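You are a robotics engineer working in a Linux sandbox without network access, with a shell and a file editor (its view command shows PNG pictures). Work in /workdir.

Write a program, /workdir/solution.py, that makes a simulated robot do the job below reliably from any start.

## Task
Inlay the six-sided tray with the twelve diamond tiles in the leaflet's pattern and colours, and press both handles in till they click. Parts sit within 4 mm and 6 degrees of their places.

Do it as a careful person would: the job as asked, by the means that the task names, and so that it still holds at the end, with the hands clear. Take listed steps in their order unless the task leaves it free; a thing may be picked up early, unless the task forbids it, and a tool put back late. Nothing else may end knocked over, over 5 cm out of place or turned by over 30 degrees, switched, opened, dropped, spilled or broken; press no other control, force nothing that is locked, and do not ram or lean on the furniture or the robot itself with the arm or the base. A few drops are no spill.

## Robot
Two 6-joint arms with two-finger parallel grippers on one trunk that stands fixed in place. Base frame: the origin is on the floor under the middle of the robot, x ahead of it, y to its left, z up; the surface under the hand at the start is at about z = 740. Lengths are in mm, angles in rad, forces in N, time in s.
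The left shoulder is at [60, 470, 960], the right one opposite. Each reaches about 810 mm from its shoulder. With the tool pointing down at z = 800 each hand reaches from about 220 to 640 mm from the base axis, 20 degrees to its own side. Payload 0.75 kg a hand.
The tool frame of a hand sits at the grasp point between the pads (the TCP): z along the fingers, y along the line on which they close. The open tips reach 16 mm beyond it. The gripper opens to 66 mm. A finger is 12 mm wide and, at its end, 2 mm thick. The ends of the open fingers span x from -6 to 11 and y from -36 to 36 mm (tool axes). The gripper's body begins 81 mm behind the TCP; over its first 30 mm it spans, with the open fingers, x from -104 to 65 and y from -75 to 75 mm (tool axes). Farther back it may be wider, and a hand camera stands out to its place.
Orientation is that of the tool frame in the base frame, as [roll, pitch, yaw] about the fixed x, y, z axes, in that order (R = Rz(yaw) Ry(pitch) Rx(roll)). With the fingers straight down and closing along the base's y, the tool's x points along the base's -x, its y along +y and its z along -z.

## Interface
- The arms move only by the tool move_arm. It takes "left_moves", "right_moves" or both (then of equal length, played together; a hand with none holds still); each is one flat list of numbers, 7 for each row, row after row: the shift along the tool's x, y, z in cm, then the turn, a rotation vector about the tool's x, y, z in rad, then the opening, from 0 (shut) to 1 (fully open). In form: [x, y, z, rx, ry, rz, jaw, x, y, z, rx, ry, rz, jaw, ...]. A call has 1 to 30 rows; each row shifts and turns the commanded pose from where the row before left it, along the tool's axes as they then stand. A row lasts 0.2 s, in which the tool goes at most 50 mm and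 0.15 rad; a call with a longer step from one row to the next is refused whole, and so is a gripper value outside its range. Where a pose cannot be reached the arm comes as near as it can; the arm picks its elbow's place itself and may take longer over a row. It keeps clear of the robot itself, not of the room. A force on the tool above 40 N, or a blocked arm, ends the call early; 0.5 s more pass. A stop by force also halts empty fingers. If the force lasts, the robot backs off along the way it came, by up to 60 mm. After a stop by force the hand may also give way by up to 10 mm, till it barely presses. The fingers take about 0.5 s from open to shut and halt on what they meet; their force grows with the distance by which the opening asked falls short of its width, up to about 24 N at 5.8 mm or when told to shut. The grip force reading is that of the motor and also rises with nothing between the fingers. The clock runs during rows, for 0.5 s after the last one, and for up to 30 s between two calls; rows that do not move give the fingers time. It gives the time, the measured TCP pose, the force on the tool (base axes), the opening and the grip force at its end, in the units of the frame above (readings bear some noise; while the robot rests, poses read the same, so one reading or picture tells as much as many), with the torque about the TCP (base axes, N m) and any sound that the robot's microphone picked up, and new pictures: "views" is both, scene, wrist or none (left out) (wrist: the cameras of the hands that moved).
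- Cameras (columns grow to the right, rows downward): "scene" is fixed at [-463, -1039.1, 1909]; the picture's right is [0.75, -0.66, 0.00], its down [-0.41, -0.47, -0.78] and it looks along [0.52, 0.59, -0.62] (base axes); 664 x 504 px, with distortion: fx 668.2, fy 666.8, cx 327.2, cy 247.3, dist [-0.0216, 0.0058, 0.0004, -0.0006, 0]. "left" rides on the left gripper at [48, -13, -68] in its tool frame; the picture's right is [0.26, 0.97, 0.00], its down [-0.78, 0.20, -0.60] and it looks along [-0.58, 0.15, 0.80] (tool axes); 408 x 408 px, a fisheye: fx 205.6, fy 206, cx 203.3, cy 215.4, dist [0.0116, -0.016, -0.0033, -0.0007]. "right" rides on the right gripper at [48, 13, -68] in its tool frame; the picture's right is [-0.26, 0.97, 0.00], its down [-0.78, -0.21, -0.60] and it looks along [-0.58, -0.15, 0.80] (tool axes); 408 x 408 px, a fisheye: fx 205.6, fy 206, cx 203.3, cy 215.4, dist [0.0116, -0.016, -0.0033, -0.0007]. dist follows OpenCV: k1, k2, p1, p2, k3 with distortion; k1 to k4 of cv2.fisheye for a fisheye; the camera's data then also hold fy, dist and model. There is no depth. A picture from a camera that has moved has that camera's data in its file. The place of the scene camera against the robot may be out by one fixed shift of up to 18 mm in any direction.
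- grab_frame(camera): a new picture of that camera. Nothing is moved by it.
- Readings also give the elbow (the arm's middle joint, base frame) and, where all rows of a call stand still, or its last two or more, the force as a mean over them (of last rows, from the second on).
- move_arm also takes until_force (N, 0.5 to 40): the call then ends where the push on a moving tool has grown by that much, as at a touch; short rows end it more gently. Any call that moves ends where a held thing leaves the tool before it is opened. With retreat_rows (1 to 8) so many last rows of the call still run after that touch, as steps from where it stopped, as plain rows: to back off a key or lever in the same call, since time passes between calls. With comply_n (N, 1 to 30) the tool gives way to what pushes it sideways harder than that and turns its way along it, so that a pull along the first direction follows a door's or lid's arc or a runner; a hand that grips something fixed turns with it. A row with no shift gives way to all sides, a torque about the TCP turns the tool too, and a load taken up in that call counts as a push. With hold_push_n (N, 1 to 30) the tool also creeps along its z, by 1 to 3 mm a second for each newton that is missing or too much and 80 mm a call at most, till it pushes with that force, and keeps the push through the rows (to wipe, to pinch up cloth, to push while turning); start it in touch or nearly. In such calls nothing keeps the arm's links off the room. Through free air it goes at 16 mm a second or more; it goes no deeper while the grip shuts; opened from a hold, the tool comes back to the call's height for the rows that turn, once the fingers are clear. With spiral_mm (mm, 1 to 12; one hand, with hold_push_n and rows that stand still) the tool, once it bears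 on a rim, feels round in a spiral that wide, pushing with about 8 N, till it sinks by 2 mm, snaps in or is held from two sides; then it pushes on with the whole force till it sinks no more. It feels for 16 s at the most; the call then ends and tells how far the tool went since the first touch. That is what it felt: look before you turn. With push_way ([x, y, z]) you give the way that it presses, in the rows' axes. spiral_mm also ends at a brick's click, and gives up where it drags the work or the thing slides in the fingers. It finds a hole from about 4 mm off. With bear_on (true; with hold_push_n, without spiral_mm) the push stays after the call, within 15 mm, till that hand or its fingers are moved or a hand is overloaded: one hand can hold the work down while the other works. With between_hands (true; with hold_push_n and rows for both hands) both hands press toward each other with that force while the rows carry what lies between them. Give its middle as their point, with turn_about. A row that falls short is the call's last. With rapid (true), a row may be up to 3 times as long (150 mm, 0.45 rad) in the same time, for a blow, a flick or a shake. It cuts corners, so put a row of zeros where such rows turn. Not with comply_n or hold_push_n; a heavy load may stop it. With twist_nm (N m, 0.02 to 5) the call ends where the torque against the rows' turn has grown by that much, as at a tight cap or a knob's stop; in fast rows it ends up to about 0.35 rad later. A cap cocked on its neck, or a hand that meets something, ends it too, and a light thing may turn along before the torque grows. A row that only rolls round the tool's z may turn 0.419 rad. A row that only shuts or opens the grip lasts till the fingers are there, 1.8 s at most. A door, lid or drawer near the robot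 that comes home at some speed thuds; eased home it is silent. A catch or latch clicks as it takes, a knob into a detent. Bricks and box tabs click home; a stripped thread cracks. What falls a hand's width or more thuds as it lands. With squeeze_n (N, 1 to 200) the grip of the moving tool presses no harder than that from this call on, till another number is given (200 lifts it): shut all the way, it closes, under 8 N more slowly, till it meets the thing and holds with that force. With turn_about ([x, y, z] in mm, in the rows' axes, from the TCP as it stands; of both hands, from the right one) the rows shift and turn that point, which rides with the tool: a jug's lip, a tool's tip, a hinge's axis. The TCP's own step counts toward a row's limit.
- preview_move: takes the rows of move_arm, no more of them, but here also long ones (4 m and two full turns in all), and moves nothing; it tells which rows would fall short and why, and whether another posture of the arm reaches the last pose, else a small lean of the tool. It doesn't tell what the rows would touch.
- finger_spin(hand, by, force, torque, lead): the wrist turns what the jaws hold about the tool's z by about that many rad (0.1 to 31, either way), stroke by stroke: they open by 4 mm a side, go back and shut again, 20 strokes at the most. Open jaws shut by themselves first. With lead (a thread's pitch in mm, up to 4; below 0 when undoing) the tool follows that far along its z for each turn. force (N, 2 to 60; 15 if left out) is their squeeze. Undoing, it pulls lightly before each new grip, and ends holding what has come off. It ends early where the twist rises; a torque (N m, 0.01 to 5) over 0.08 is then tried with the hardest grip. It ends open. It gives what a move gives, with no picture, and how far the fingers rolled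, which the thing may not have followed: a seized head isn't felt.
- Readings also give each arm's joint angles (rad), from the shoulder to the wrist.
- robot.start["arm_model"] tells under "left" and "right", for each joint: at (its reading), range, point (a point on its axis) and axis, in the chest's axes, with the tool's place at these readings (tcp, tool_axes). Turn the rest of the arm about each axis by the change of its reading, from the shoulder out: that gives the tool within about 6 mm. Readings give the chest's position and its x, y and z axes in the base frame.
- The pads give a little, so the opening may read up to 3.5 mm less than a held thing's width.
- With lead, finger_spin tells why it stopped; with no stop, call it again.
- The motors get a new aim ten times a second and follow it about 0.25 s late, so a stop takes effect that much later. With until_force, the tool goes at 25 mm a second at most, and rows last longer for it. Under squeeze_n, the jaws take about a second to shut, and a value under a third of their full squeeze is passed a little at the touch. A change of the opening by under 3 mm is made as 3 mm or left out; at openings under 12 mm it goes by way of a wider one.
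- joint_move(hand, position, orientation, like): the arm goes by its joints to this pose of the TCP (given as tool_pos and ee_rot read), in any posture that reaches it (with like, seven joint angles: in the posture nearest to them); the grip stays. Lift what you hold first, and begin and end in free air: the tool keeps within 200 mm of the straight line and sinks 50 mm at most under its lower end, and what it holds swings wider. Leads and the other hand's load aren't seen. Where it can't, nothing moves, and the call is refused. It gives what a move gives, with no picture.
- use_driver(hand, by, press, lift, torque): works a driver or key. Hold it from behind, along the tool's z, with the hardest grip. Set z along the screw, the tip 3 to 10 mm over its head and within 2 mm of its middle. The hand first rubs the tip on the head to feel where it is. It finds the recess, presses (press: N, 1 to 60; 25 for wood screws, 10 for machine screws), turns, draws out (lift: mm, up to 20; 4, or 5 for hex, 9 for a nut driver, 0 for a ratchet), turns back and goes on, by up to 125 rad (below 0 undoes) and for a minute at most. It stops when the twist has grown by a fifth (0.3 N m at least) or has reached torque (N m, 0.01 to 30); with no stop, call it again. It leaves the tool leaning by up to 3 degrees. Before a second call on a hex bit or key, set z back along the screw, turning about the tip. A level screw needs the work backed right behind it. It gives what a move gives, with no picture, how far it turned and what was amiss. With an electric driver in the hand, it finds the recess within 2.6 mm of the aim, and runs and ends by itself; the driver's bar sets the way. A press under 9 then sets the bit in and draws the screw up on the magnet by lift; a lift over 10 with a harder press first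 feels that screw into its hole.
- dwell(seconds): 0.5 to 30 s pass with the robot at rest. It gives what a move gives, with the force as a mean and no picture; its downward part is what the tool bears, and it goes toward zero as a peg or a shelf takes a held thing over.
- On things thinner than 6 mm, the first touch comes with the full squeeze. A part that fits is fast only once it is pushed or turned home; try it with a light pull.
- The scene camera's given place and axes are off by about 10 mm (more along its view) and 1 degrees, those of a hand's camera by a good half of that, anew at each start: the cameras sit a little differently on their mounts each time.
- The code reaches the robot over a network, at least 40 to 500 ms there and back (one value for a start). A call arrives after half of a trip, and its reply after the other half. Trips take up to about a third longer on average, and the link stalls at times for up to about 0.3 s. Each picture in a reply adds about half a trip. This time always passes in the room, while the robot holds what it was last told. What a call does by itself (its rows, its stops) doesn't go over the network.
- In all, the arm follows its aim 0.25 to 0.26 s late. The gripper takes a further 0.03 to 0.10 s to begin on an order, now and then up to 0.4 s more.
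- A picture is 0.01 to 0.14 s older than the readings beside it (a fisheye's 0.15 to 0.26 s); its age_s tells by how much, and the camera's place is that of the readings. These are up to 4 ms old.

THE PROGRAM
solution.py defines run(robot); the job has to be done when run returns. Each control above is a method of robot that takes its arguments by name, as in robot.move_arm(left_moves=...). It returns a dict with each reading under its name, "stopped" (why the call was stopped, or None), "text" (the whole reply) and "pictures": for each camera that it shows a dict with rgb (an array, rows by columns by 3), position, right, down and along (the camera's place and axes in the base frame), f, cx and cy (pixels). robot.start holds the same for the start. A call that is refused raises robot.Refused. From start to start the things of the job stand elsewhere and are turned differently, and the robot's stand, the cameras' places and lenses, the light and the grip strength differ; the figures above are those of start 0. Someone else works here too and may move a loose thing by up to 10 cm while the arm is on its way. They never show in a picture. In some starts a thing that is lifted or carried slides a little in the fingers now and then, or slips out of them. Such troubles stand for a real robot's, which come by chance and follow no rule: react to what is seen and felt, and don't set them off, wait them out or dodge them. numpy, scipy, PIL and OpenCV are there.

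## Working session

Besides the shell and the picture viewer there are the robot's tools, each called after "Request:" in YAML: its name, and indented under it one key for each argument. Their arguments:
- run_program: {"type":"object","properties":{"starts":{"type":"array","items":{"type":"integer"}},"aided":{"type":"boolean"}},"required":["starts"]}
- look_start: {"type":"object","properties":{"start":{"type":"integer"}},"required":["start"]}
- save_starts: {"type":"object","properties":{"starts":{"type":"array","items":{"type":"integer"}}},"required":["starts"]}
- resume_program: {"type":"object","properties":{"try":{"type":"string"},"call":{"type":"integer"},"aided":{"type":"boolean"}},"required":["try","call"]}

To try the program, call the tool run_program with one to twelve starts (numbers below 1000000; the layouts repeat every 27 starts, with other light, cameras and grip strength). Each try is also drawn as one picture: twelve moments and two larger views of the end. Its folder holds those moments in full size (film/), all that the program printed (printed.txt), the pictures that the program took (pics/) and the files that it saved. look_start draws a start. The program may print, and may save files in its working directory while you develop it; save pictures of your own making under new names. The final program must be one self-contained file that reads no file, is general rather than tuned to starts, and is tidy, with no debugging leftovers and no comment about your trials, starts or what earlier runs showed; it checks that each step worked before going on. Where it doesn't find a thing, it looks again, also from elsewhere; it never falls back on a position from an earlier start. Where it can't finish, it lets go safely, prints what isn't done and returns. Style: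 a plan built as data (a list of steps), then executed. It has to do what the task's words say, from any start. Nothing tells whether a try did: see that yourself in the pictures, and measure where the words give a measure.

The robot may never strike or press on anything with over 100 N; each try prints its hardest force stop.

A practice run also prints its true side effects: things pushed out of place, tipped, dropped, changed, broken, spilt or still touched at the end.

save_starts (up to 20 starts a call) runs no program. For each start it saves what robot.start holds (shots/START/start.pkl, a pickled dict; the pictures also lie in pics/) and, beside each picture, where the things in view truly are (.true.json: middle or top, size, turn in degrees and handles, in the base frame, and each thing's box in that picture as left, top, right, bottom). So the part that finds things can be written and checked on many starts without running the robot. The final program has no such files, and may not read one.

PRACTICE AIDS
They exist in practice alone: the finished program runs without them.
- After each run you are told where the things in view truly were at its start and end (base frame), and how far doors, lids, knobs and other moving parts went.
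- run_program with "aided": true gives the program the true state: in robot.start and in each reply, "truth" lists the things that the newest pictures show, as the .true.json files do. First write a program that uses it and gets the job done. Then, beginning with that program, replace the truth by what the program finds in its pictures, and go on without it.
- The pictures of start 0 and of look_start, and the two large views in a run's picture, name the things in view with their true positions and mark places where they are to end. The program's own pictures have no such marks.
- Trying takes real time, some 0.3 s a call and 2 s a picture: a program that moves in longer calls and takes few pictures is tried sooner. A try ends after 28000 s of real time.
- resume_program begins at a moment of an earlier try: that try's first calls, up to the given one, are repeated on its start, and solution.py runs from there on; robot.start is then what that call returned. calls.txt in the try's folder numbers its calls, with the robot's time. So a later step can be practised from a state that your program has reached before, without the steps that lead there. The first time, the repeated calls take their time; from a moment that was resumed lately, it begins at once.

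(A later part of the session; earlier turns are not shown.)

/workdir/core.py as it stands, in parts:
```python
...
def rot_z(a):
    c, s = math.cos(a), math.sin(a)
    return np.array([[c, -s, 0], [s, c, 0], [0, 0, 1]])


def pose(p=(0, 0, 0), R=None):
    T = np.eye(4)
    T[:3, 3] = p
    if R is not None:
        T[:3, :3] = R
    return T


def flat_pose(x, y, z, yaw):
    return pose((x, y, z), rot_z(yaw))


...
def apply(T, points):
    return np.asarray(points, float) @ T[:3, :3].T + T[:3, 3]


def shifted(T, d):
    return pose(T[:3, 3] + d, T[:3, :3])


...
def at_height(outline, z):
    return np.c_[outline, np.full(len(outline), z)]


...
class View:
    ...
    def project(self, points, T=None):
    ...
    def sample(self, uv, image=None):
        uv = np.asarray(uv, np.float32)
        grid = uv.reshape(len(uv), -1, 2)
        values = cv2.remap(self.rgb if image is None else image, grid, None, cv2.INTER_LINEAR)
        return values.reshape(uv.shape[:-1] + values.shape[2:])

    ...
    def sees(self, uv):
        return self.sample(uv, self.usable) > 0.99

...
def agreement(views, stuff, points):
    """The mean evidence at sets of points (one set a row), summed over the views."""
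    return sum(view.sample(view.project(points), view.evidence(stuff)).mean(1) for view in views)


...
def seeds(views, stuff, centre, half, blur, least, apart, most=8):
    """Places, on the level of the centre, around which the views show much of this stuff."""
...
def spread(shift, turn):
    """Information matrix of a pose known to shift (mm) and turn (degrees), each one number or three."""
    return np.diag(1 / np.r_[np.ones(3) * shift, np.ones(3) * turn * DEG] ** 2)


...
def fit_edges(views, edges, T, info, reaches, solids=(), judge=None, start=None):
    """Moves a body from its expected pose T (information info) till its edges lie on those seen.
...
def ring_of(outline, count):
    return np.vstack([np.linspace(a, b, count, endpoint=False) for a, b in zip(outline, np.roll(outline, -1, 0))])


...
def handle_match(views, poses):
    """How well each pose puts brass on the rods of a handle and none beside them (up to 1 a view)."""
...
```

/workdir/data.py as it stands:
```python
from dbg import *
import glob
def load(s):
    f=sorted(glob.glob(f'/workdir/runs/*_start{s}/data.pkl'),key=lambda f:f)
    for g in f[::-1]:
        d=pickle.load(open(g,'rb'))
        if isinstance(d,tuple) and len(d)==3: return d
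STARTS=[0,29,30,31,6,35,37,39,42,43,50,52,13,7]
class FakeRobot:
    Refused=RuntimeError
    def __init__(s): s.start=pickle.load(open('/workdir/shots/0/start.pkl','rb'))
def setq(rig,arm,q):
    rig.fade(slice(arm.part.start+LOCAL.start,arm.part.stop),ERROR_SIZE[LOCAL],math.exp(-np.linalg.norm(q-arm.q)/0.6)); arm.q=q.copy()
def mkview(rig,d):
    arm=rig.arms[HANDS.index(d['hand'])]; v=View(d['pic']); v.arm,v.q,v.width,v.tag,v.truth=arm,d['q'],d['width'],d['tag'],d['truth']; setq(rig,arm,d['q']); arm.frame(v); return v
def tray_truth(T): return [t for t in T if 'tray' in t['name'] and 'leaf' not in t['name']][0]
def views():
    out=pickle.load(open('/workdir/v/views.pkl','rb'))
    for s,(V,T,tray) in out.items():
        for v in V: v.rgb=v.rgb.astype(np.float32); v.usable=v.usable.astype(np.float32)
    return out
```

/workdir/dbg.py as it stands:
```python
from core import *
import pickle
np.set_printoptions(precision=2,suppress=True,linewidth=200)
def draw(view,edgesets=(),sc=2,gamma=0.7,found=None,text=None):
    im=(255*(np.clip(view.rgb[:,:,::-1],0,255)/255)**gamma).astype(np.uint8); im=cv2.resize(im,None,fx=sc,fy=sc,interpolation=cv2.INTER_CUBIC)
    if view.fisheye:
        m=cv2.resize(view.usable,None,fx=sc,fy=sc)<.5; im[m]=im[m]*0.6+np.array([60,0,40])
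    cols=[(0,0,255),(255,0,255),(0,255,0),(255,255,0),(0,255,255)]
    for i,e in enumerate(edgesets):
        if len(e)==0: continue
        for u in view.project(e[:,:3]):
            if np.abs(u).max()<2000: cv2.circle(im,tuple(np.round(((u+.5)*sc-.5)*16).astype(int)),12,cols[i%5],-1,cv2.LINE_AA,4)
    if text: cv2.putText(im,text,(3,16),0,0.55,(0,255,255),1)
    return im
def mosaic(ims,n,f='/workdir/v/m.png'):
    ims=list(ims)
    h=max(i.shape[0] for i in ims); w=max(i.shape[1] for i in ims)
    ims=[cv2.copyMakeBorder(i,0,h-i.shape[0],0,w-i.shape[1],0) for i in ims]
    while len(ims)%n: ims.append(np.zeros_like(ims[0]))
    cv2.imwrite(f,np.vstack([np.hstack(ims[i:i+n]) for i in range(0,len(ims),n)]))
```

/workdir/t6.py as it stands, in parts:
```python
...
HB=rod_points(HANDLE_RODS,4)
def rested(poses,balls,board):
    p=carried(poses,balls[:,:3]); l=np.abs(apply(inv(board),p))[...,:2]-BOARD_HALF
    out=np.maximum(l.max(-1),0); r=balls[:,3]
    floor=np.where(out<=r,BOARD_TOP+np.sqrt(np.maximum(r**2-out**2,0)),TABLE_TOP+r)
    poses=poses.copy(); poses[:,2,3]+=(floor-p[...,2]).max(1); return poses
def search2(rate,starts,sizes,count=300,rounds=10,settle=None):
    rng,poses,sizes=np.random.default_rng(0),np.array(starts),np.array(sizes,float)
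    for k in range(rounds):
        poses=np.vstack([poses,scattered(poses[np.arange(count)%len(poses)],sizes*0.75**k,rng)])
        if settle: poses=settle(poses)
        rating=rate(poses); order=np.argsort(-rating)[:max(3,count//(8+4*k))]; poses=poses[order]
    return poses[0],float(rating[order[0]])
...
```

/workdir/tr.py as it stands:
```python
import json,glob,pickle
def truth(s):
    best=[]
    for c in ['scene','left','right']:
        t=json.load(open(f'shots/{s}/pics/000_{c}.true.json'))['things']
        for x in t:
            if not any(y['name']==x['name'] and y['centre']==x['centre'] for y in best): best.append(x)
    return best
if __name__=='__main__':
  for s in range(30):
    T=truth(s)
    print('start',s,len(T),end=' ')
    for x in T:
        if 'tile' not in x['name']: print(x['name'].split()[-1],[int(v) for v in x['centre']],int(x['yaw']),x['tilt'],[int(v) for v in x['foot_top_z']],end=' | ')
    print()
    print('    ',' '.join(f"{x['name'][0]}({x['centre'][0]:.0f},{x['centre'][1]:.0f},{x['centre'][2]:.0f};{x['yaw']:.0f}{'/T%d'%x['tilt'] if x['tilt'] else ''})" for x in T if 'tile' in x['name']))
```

View /workdir/v/m.png

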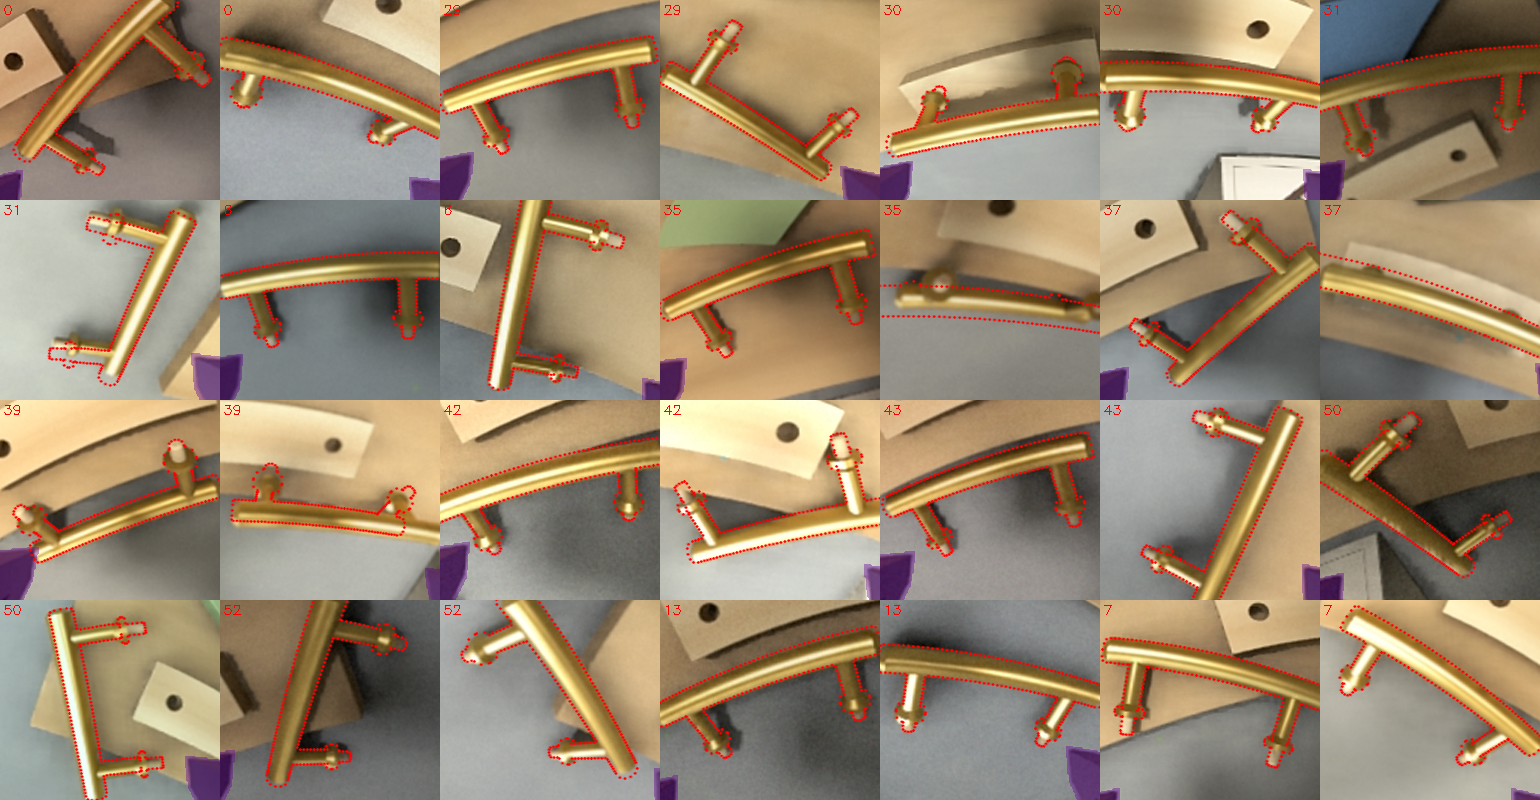

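```bash
cd /workdir && cat > t7.py <<'E'
from t6 import *
def find_handle(vs,p,board):
    res=[]
    for rolls in((0,),(60,),(90,),(125,)):
      for half in (0,180):
        st=[pose(p,rot_z(y*DEG)@rot([roll*DEG,0,0])) for y in range(half-45,half+135,12) for roll in rolls]
        T,r=search2(lambda P:handle_match(vs,P),st,(16,16,0,2,2,8),300,7,lambda P:rested(P,HB,board))
        res.append((r,T))
    res.sort(key=lambda x:-x[0])
    res=[search2(lambda P:handle_match(vs,P),[T],(3,3,3,6,6,3),200,9) for r,T in res[:3]]
    return sorted([(r/len(vs),T) for T,r in res],key=lambda x:-x[0])
A=views(); ims=[]; t0=time.time()
for s in STARTS:
    V,T,tray=A[s]; board=shifted(tray,[-20,0,0]); board[:3,:3]=np.eye(3)
    H=[v for v in V if v.tag=='handle']
    for hand in HANDS:
        vs=[v for v in H if v.hand==hand][:2]
        t=min([t for v in vs for t in v.truth if 'handle' in t['name']],key=lambda t:np.linalg.norm(t['centre']-vs[0].T[:3,3]))
        sv=[v for v in V if v.tag[0]=='V' and v.hand==hand]
        ps=seeds(sv,'brass',tray[:3,3]+[30,SIDE[hand]*330,5],(270,220),18,0.05,80,3); p=ps[0]
        box=p+np.array(list(itertools.product((-40,0,40),(-40,0,40),(0,))))
        near=sorted(sv,key=lambda v:-v.sees(v.project(box)).mean()**2/np.linalg.norm(v.T[:3,3]-p))[:2]
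        out=[]
        for name,use in(('survey',near),('both',near+vs)):
            R=find_handle(use,p,board); r,Ts=R[0]; c0=apply(Ts,[0,0,-16.5])
            f=fit_edges(vs[-1:],handle_edges,Ts,spread(3,5),(5,3,2,2),judge=handle_judge)
            out+=[name,[round(x[0],2) for x in R],round(np.linalg.norm(c0-t['centre']),1),round(math.acos(Ts[2,2])/DEG-t['tilt']),round(f.share,2)]
        print(s,hand[0],t['tilt'],*out)
print(time.time()-t0)
E
python t7.py
```

```text
0 l 91 survey [0.71, 0.7, 0.66] 1.3 3 0.79 both [0.78, 0.77, 0.74] 2.4 -2 0.8
0 r 60 survey [0.69, 0.63, 0.63] 35.4 80 0.66 both [0.73, 0.72, 0.68] 1.2 -1 0.85
29 l 91 survey [0.66, 0.65, 0.61] 25.6 47 0.75 both [0.77, 0.74, 0.72] 1.3 -4 0.8
29 r 91 survey [0.68, 0.67, 0.41] 3.2 -7 0.64 both [0.78, 0.75, 0.69] 1.4 -1 0.69
30 l 0 survey [0.59, 0.59, 0.53] 1.4 8 0.87 both [0.66, 0.66, 0.51] 1.6 4 0.88
30 r 79 survey [0.63, 0.63, 0.58] 5.6 -4 0.77 both [0.69, 0.69, 0.57] 1.8 -1 0.76
31 l 86 survey [0.74, 0.74, 0.61] 1.9 -6 0.74 both [0.78, 0.78, 0.64] 2.4 -6 0.72
31 r 91 survey [0.37, 0.35, 0.34] 4.9 2 0.79 both [0.47, 0.42, 0.39] 5.2 2 0.61
6 l 91 survey [0.63, 0.61, 0.52] 22.4 -54 0.26 both [0.63, 0.6, 0.54] 2.4 -8 0.76
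6 r 91 survey [0.76, 0.75, 0.74] 3.0 -5 0.68 both [0.8, 0.79, 0.77] 2.4 -2 0.68
35 l 91 survey [0.69, 0.64, 0.56] 1.6 0 0.83 both [0.81, 0.8, 0.73] 2.0 -2 0.83
35 r 128 survey [0.51, 0.5, 0.37] 16.0 -76 0.24 both [0.52, 0.46, 0.35] 2.0 -5 0.69
37 l 91 survey [0.56, 0.55, 0.55] 5.9 13 0.75 both [0.71, 0.71, 0.41] 1.5 2 0.76
37 r 0 survey [0.7, 0.7, 0.56] 5.7 4 0.56 both [0.69, 0.69, 0.35] 1.0 2 0.7
39 l 126 survey [0.55, 0.5, 0.38] 6.2 -1 0.43 both [0.64, 0.4, 0.39] 1.3 -3 0.63
39 r 0 survey [0.45, 0.42, 0.37] 5.6 44 0.3 both [0.54, 0.54, 0.47] 3.3 2 0.76
42 l 64 survey [0.61, 0.53, 0.52] 30.0 67 0.58 both [0.68, 0.66, 0.53] 2.8 3 0.83
42 r 85 survey [0.64, 0.64, 0.59] 6.7 12 0.59 both [0.77, 0.77, 0.73] 4.5 8 0.59
43 l 91 survey [0.46, 0.44, 0.43] 6.2 -7 0.78 both [0.67, 0.65, 0.61] 2.9 -2 0.85
43 r 60 survey [0.7, 0.7, 0.55] 7.2 7 0.24 both [0.8, 0.8, 0.62] 2.7 7 0.71
50 l 77 survey [0.53, 0.51, 0.47] 2.8 2 0.59 both [0.69, 0.68, 0.41] 3.1 5 0.68
50 r 91 survey [0.64, 0.64, 0.59] 2.3 4 0.62 both [0.72, 0.72, 0.69] 2.6 7 0.61
52 l 60 survey [0.63, 0.63, 0.59] 7.9 5 0.26 both [0.7, 0.7, 0.69] 4.8 1 0.82
52 r 60 survey [0.59, 0.53, 0.45] 33.5 79 0.17 both [0.58, 0.55, 0.48] 1.4 -3 0.57
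13 l 72 survey [0.66, 0.62, 0.6] 4.9 12 0.54 both [0.73, 0.72, 0.58] 1.5 0 0.66
13 r 91 survey [0.66, 0.64, 0.63] 8.7 -3 0.5 both [0.69, 0.69, 0.68] 7.3 -8 0.75
7 l 91 survey [0.67, 0.62, 0.6] 2.3 -7 0.68 both [0.75, 0.72, 0.69] 1.8 0 0.7
7 r 63 survey [0.76, 0.59, 0.57] 33.6 78 0.26 both [0.68, 0.67, 0.52] 3.1 1 0.63
57.287699460983276
```

```bash
cd /workdir && cat > t8.py <<'E'
from data import *
A=views(); ims=[]
for s in (0,29,42):
    V,T,tray=A[s]
    print([ (t['centre'],t['yaw'],t['size']) for t in T if 'leaf' in t['name']][:1],tray[:3,3])
    for tag in('V0','V3'):
        v=[v for v in V if v.tag==tag and v.hand=='right'][0]; v.usable[:]=1
        ims.append(draw(v,sc=1.25,gamma=.8))
mosaic(ims[0::2]+ims[1::2],3)
E
python t8.py
```

```text
[([846.0, 46.0, 873.0], -93.0, [420.0, 193.0, 265.0])] [544.97  25.05 755.  ]
[([806.0, -30.0, 873.0], -91.0, [420.0, 193.0, 265.0])] [494.99 -24.97 755.  ]
[([774.0, 80.0, 873.0], -89.0, [420.0, 193.0, 265.0])] [494.97  75.04 755.  ]
```

View /workdir/v/m.png

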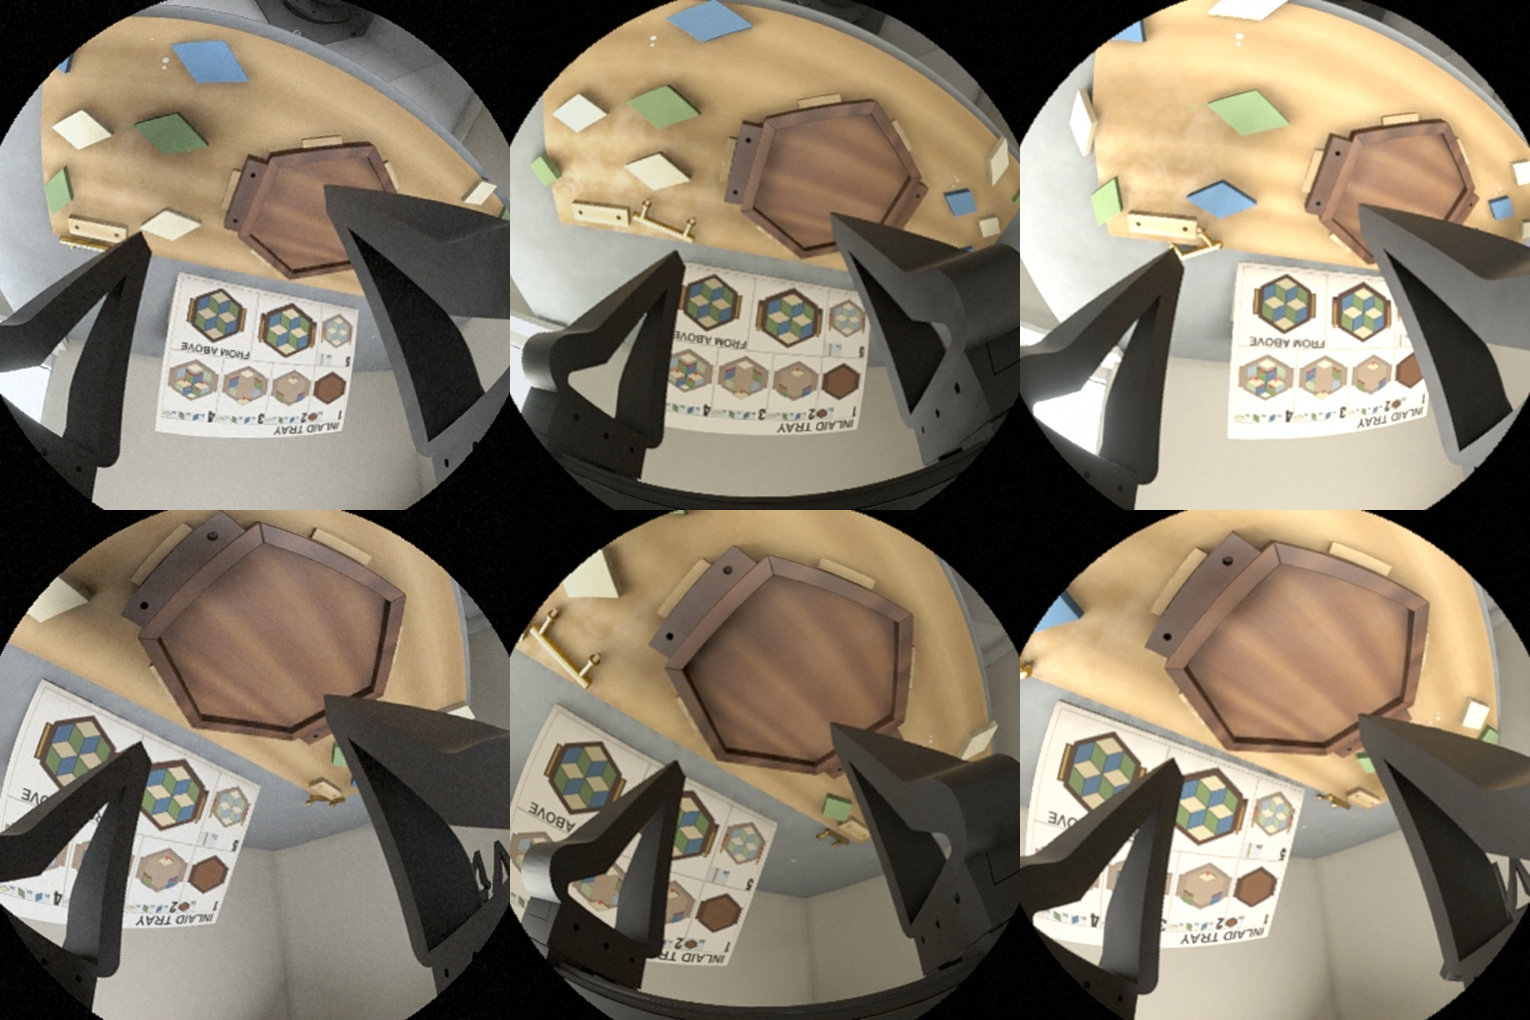

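```bash
cd /workdir && cat > t9.py <<'E'
from data import *
A=views(); ims=[]
for s in (0,29,42,6):
    V,T,tray=A[s]
    t=[t for t in T if 'leaf' in t['name']][0]; L=flat_pose(*t['centre'][:2],740,(t['yaw']+90)*DEG)
    y,u=np.meshgrid(np.arange(230,-230,-.6),np.arange(300,-15,-.6))
    P=apply(L,np.stack([-96.5+u*math.sin(20*DEG),y,u*math.cos(20*DEG)],-1))
    num=0;den=1e-6
    for v in V:
        if v.tag=='V0' and v.hand=='right' or v.tag=='V3':
            uv=v.project(P); w=v.sample(uv,v.usable)*(1 if v.tag=='V0' else .01); num=num+v.sample(uv)*w[...,None]; den=den+w
    im=(num/den[...,None])[:,:,::-1].astype(np.uint8).copy()
    for yy in range(-200,201,50): x=int((230-yy)/.6); cv2.line(im,(x,0),(x,12),(0,0,255)); cv2.putText(im,str(yy),(x-10,25),0,.4,(0,0,255)); cv2.line(im,(x,515),(x,525),(0,0,255))
    for uu in range(0,300,50): r=int((300-uu)/.6); cv2.line(im,(0,r),(12,r),(0,0,255)); cv2.putText(im,str(uu),(14,r+4),0,.4,(0,0,255))
    ims.append(im)
mosaic(ims,2)
E
python t9.py
```

```text
(no output)
```

View /workdir/v/m.png

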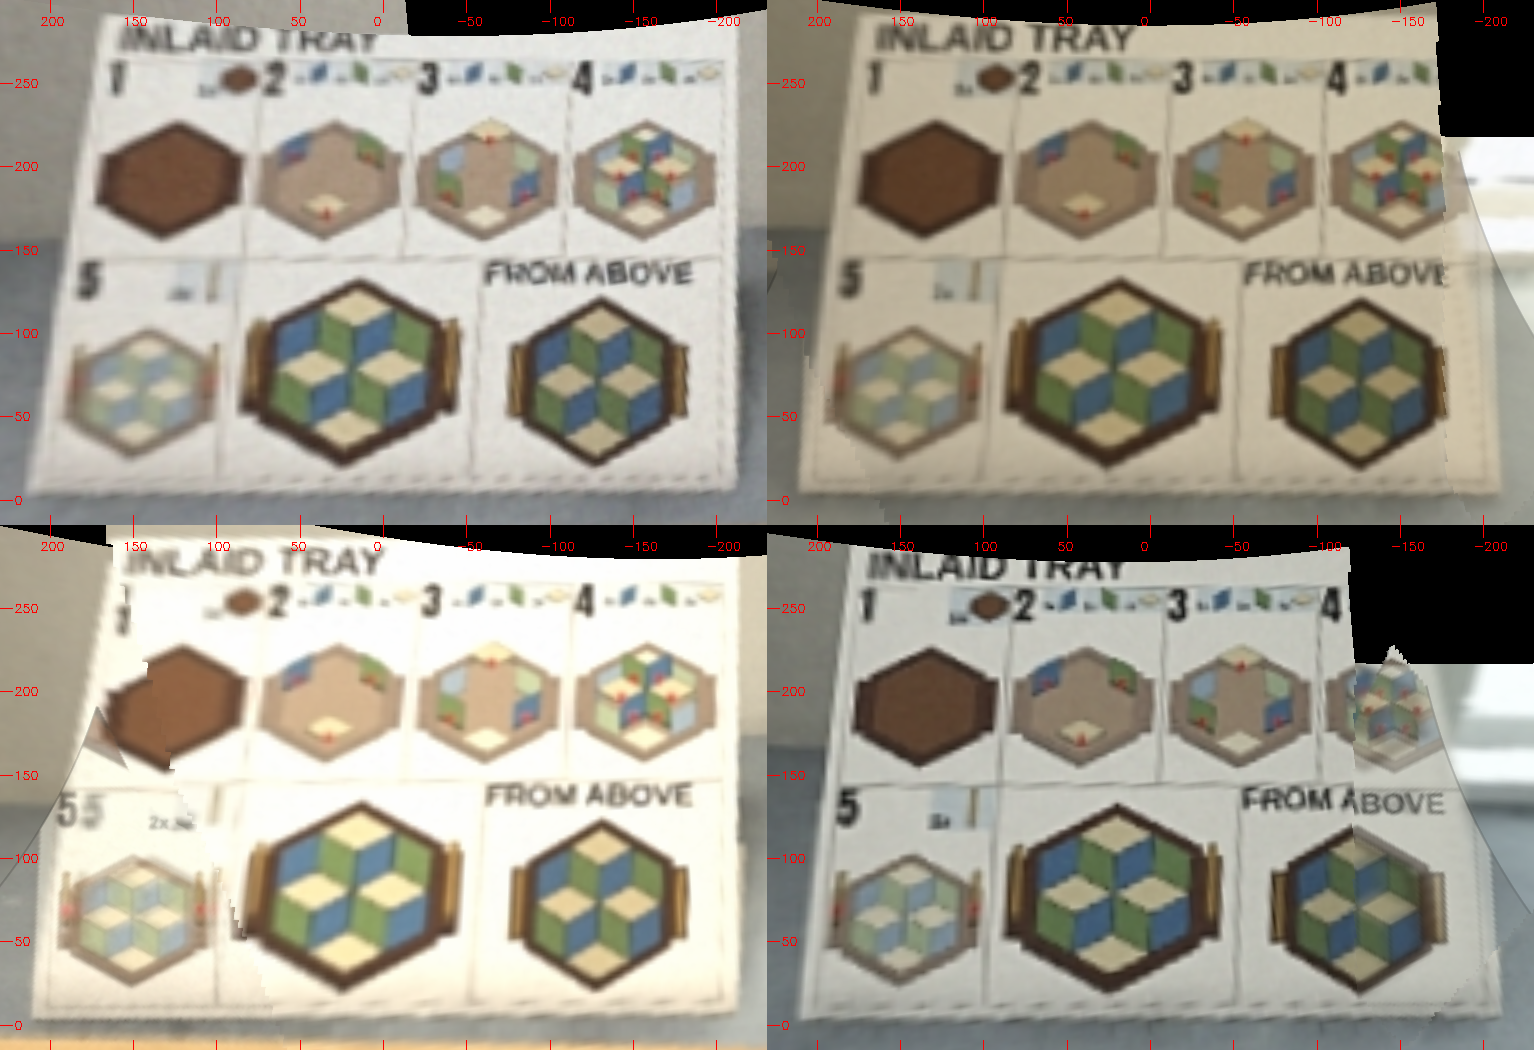

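```bash
cd /workdir && cat > t10.py <<'E'
from data import *
from scipy.optimize import minimize
A=views()
SL=[(r*math.cos(a*DEG),r*math.sin(a*DEG),(a+(90 if r>60 else 0))%180) for r,a0 in((84.5,0),(48.8,30)) for a in range(a0,360,60)]
cls={90:'cream',150:'blue',30:'green'}
P={c:np.vstack([apply(flat_pose(x,y,0,w*DEG),at_height(np.vstack([ring_of(TILE_CORNERS*.75,2),[[0,0]]]),0)) for x,y,w in SL if cls[w]==c]) for c in cls.values()}
def face(p,cy,cu,su,sy,lean=27*DEG):
    u=cu+su*p[:,0]; return np.c_[-96.5+u*math.sin(lean),cy+sy*p[:,1],u*math.cos(lean)]
for x0 in([-128,72,.44,.44],[18,78,.44,.5]):
  R=[]
  for s in STARTS:
    V,T,tray=A[s]; t=[t for t in T if 'leaf' in t['name']][0]; L=flat_pose(*t['centre'][:2],740,(t['yaw']+90)*DEG)
    vs=[v for v in V if v.tag in('V0',)]
    def f(x):
        return -sum(agreement(vs,c,apply(L,face(P[c],*x))[None])[0]-agreement(vs,c,apply(L,face(np.vstack([P[k] for k in P if k!=c]),*x))[None])[0] for c in('blue','green'))/8
    r=min((minimize(f,np.array(x0)+d,method='Nelder-Mead',options=dict(initial_simplex=np.array(x0)+d+np.vstack([np.zeros(4),np.diag([4,4,.03,.03])]))) for d in([0,0,0,0],[5,0,0,0],[-5,0,0,0],[0,5,0,0],[0,-5,0,0])),key=lambda r:r.fun); R.append(np.r_[r.x,r.fun])
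  R=np.array(R); print(np.median(R,0).round(3),R.std(0).round(3),R[:,4])
E
python t10.py
```

```text
Traceback (most recent call last):
  File "/workdir/t10.py", line 12, in <module>
    V,T,tray=A[s]; t=[t for t in T if 'leaf' in t['name']][0]; L=flat_pose(*t['centre'][:2],740,(t['yaw']+90)*DEG)
                     ~~~~~~~~~~~~~~~~~~~~~~~~~~~~~~~~~~~~~^^^
IndexError: list index out of range
```

```bash
cd /workdir && python - <<'E'
import re
s=open('t10.py').read()
s=s.replace("V,T,tray=A[s]; t=[t for t in T if 'leaf' in t['name']][0]","V,T,tray=A[s]; t=[t for t in T if 'leaf' in t['name']]\n    if not t: print(s,'no leaflet',{t['name'] for t in T}); continue\n    t=t[0]")
open('t10.py','w').write(s)
E
python t10.py
```

```text
52 no leaflet {'blue diamond tile', 'cream diamond tile', 'brass handle', 'green diamond tile', 'inlay carrying board', 'six-sided tray'}
[-126.18   69.69    0.36    0.38   -0.57] [1.13 0.85 0.01 0.01 0.06] [-0.6  -0.56 -0.54 -0.54 -0.36 -0.51 -0.6  -0.55 -0.59 -0.57 -0.6  -0.61 -0.59]
52 no leaflet {'blue diamond tile', 'cream diamond tile', 'brass handle', 'green diamond tile', 'inlay carrying board', 'six-sided tray'}
[25.07 77.69  0.39  0.47 -0.71] [0.56 0.77 0.01 0.01 0.1 ] [-0.73 -0.72 -0.69 -0.66 -0.74 -0.35 -0.73 -0.67 -0.74 -0.67 -0.78 -0.71 -0.64]
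```

```bash
cd /workdir && python - <<'E'
from tr import *
for s in range(27):
    T=truth(s); c=[x for x in T if 'six' in x['name']][0]['centre']
    print(s,[(x['name'][:8],int(x['centre'][0]-c[0]),int(x['centre'][1]-c[1]),int(x['yaw'])) for x in T if not any(k in x['name'] for k in('tile','handle','tray','board'))],end='; ')
from data import *
V,T,tray=views()[52]
mosaic([draw(v,sc=1,gamma=.8) for v in V if v.tag=='V0']+[cv2.imread('shots/25/pics/000_scene.png')],3)
E
```

```text
0 []; 1 []; 2 []; 3 []; 4 []; 5 []; 6 []; 7 []; 8 []; 9 []; 10 []; 11 []; 12 []; 13 []; 14 []; 15 []; 16 []; 17 []; 18 []; 19 []; 20 []; 21 []; 22 []; 23 []; 24 []; 25 []; 26 []; 
```

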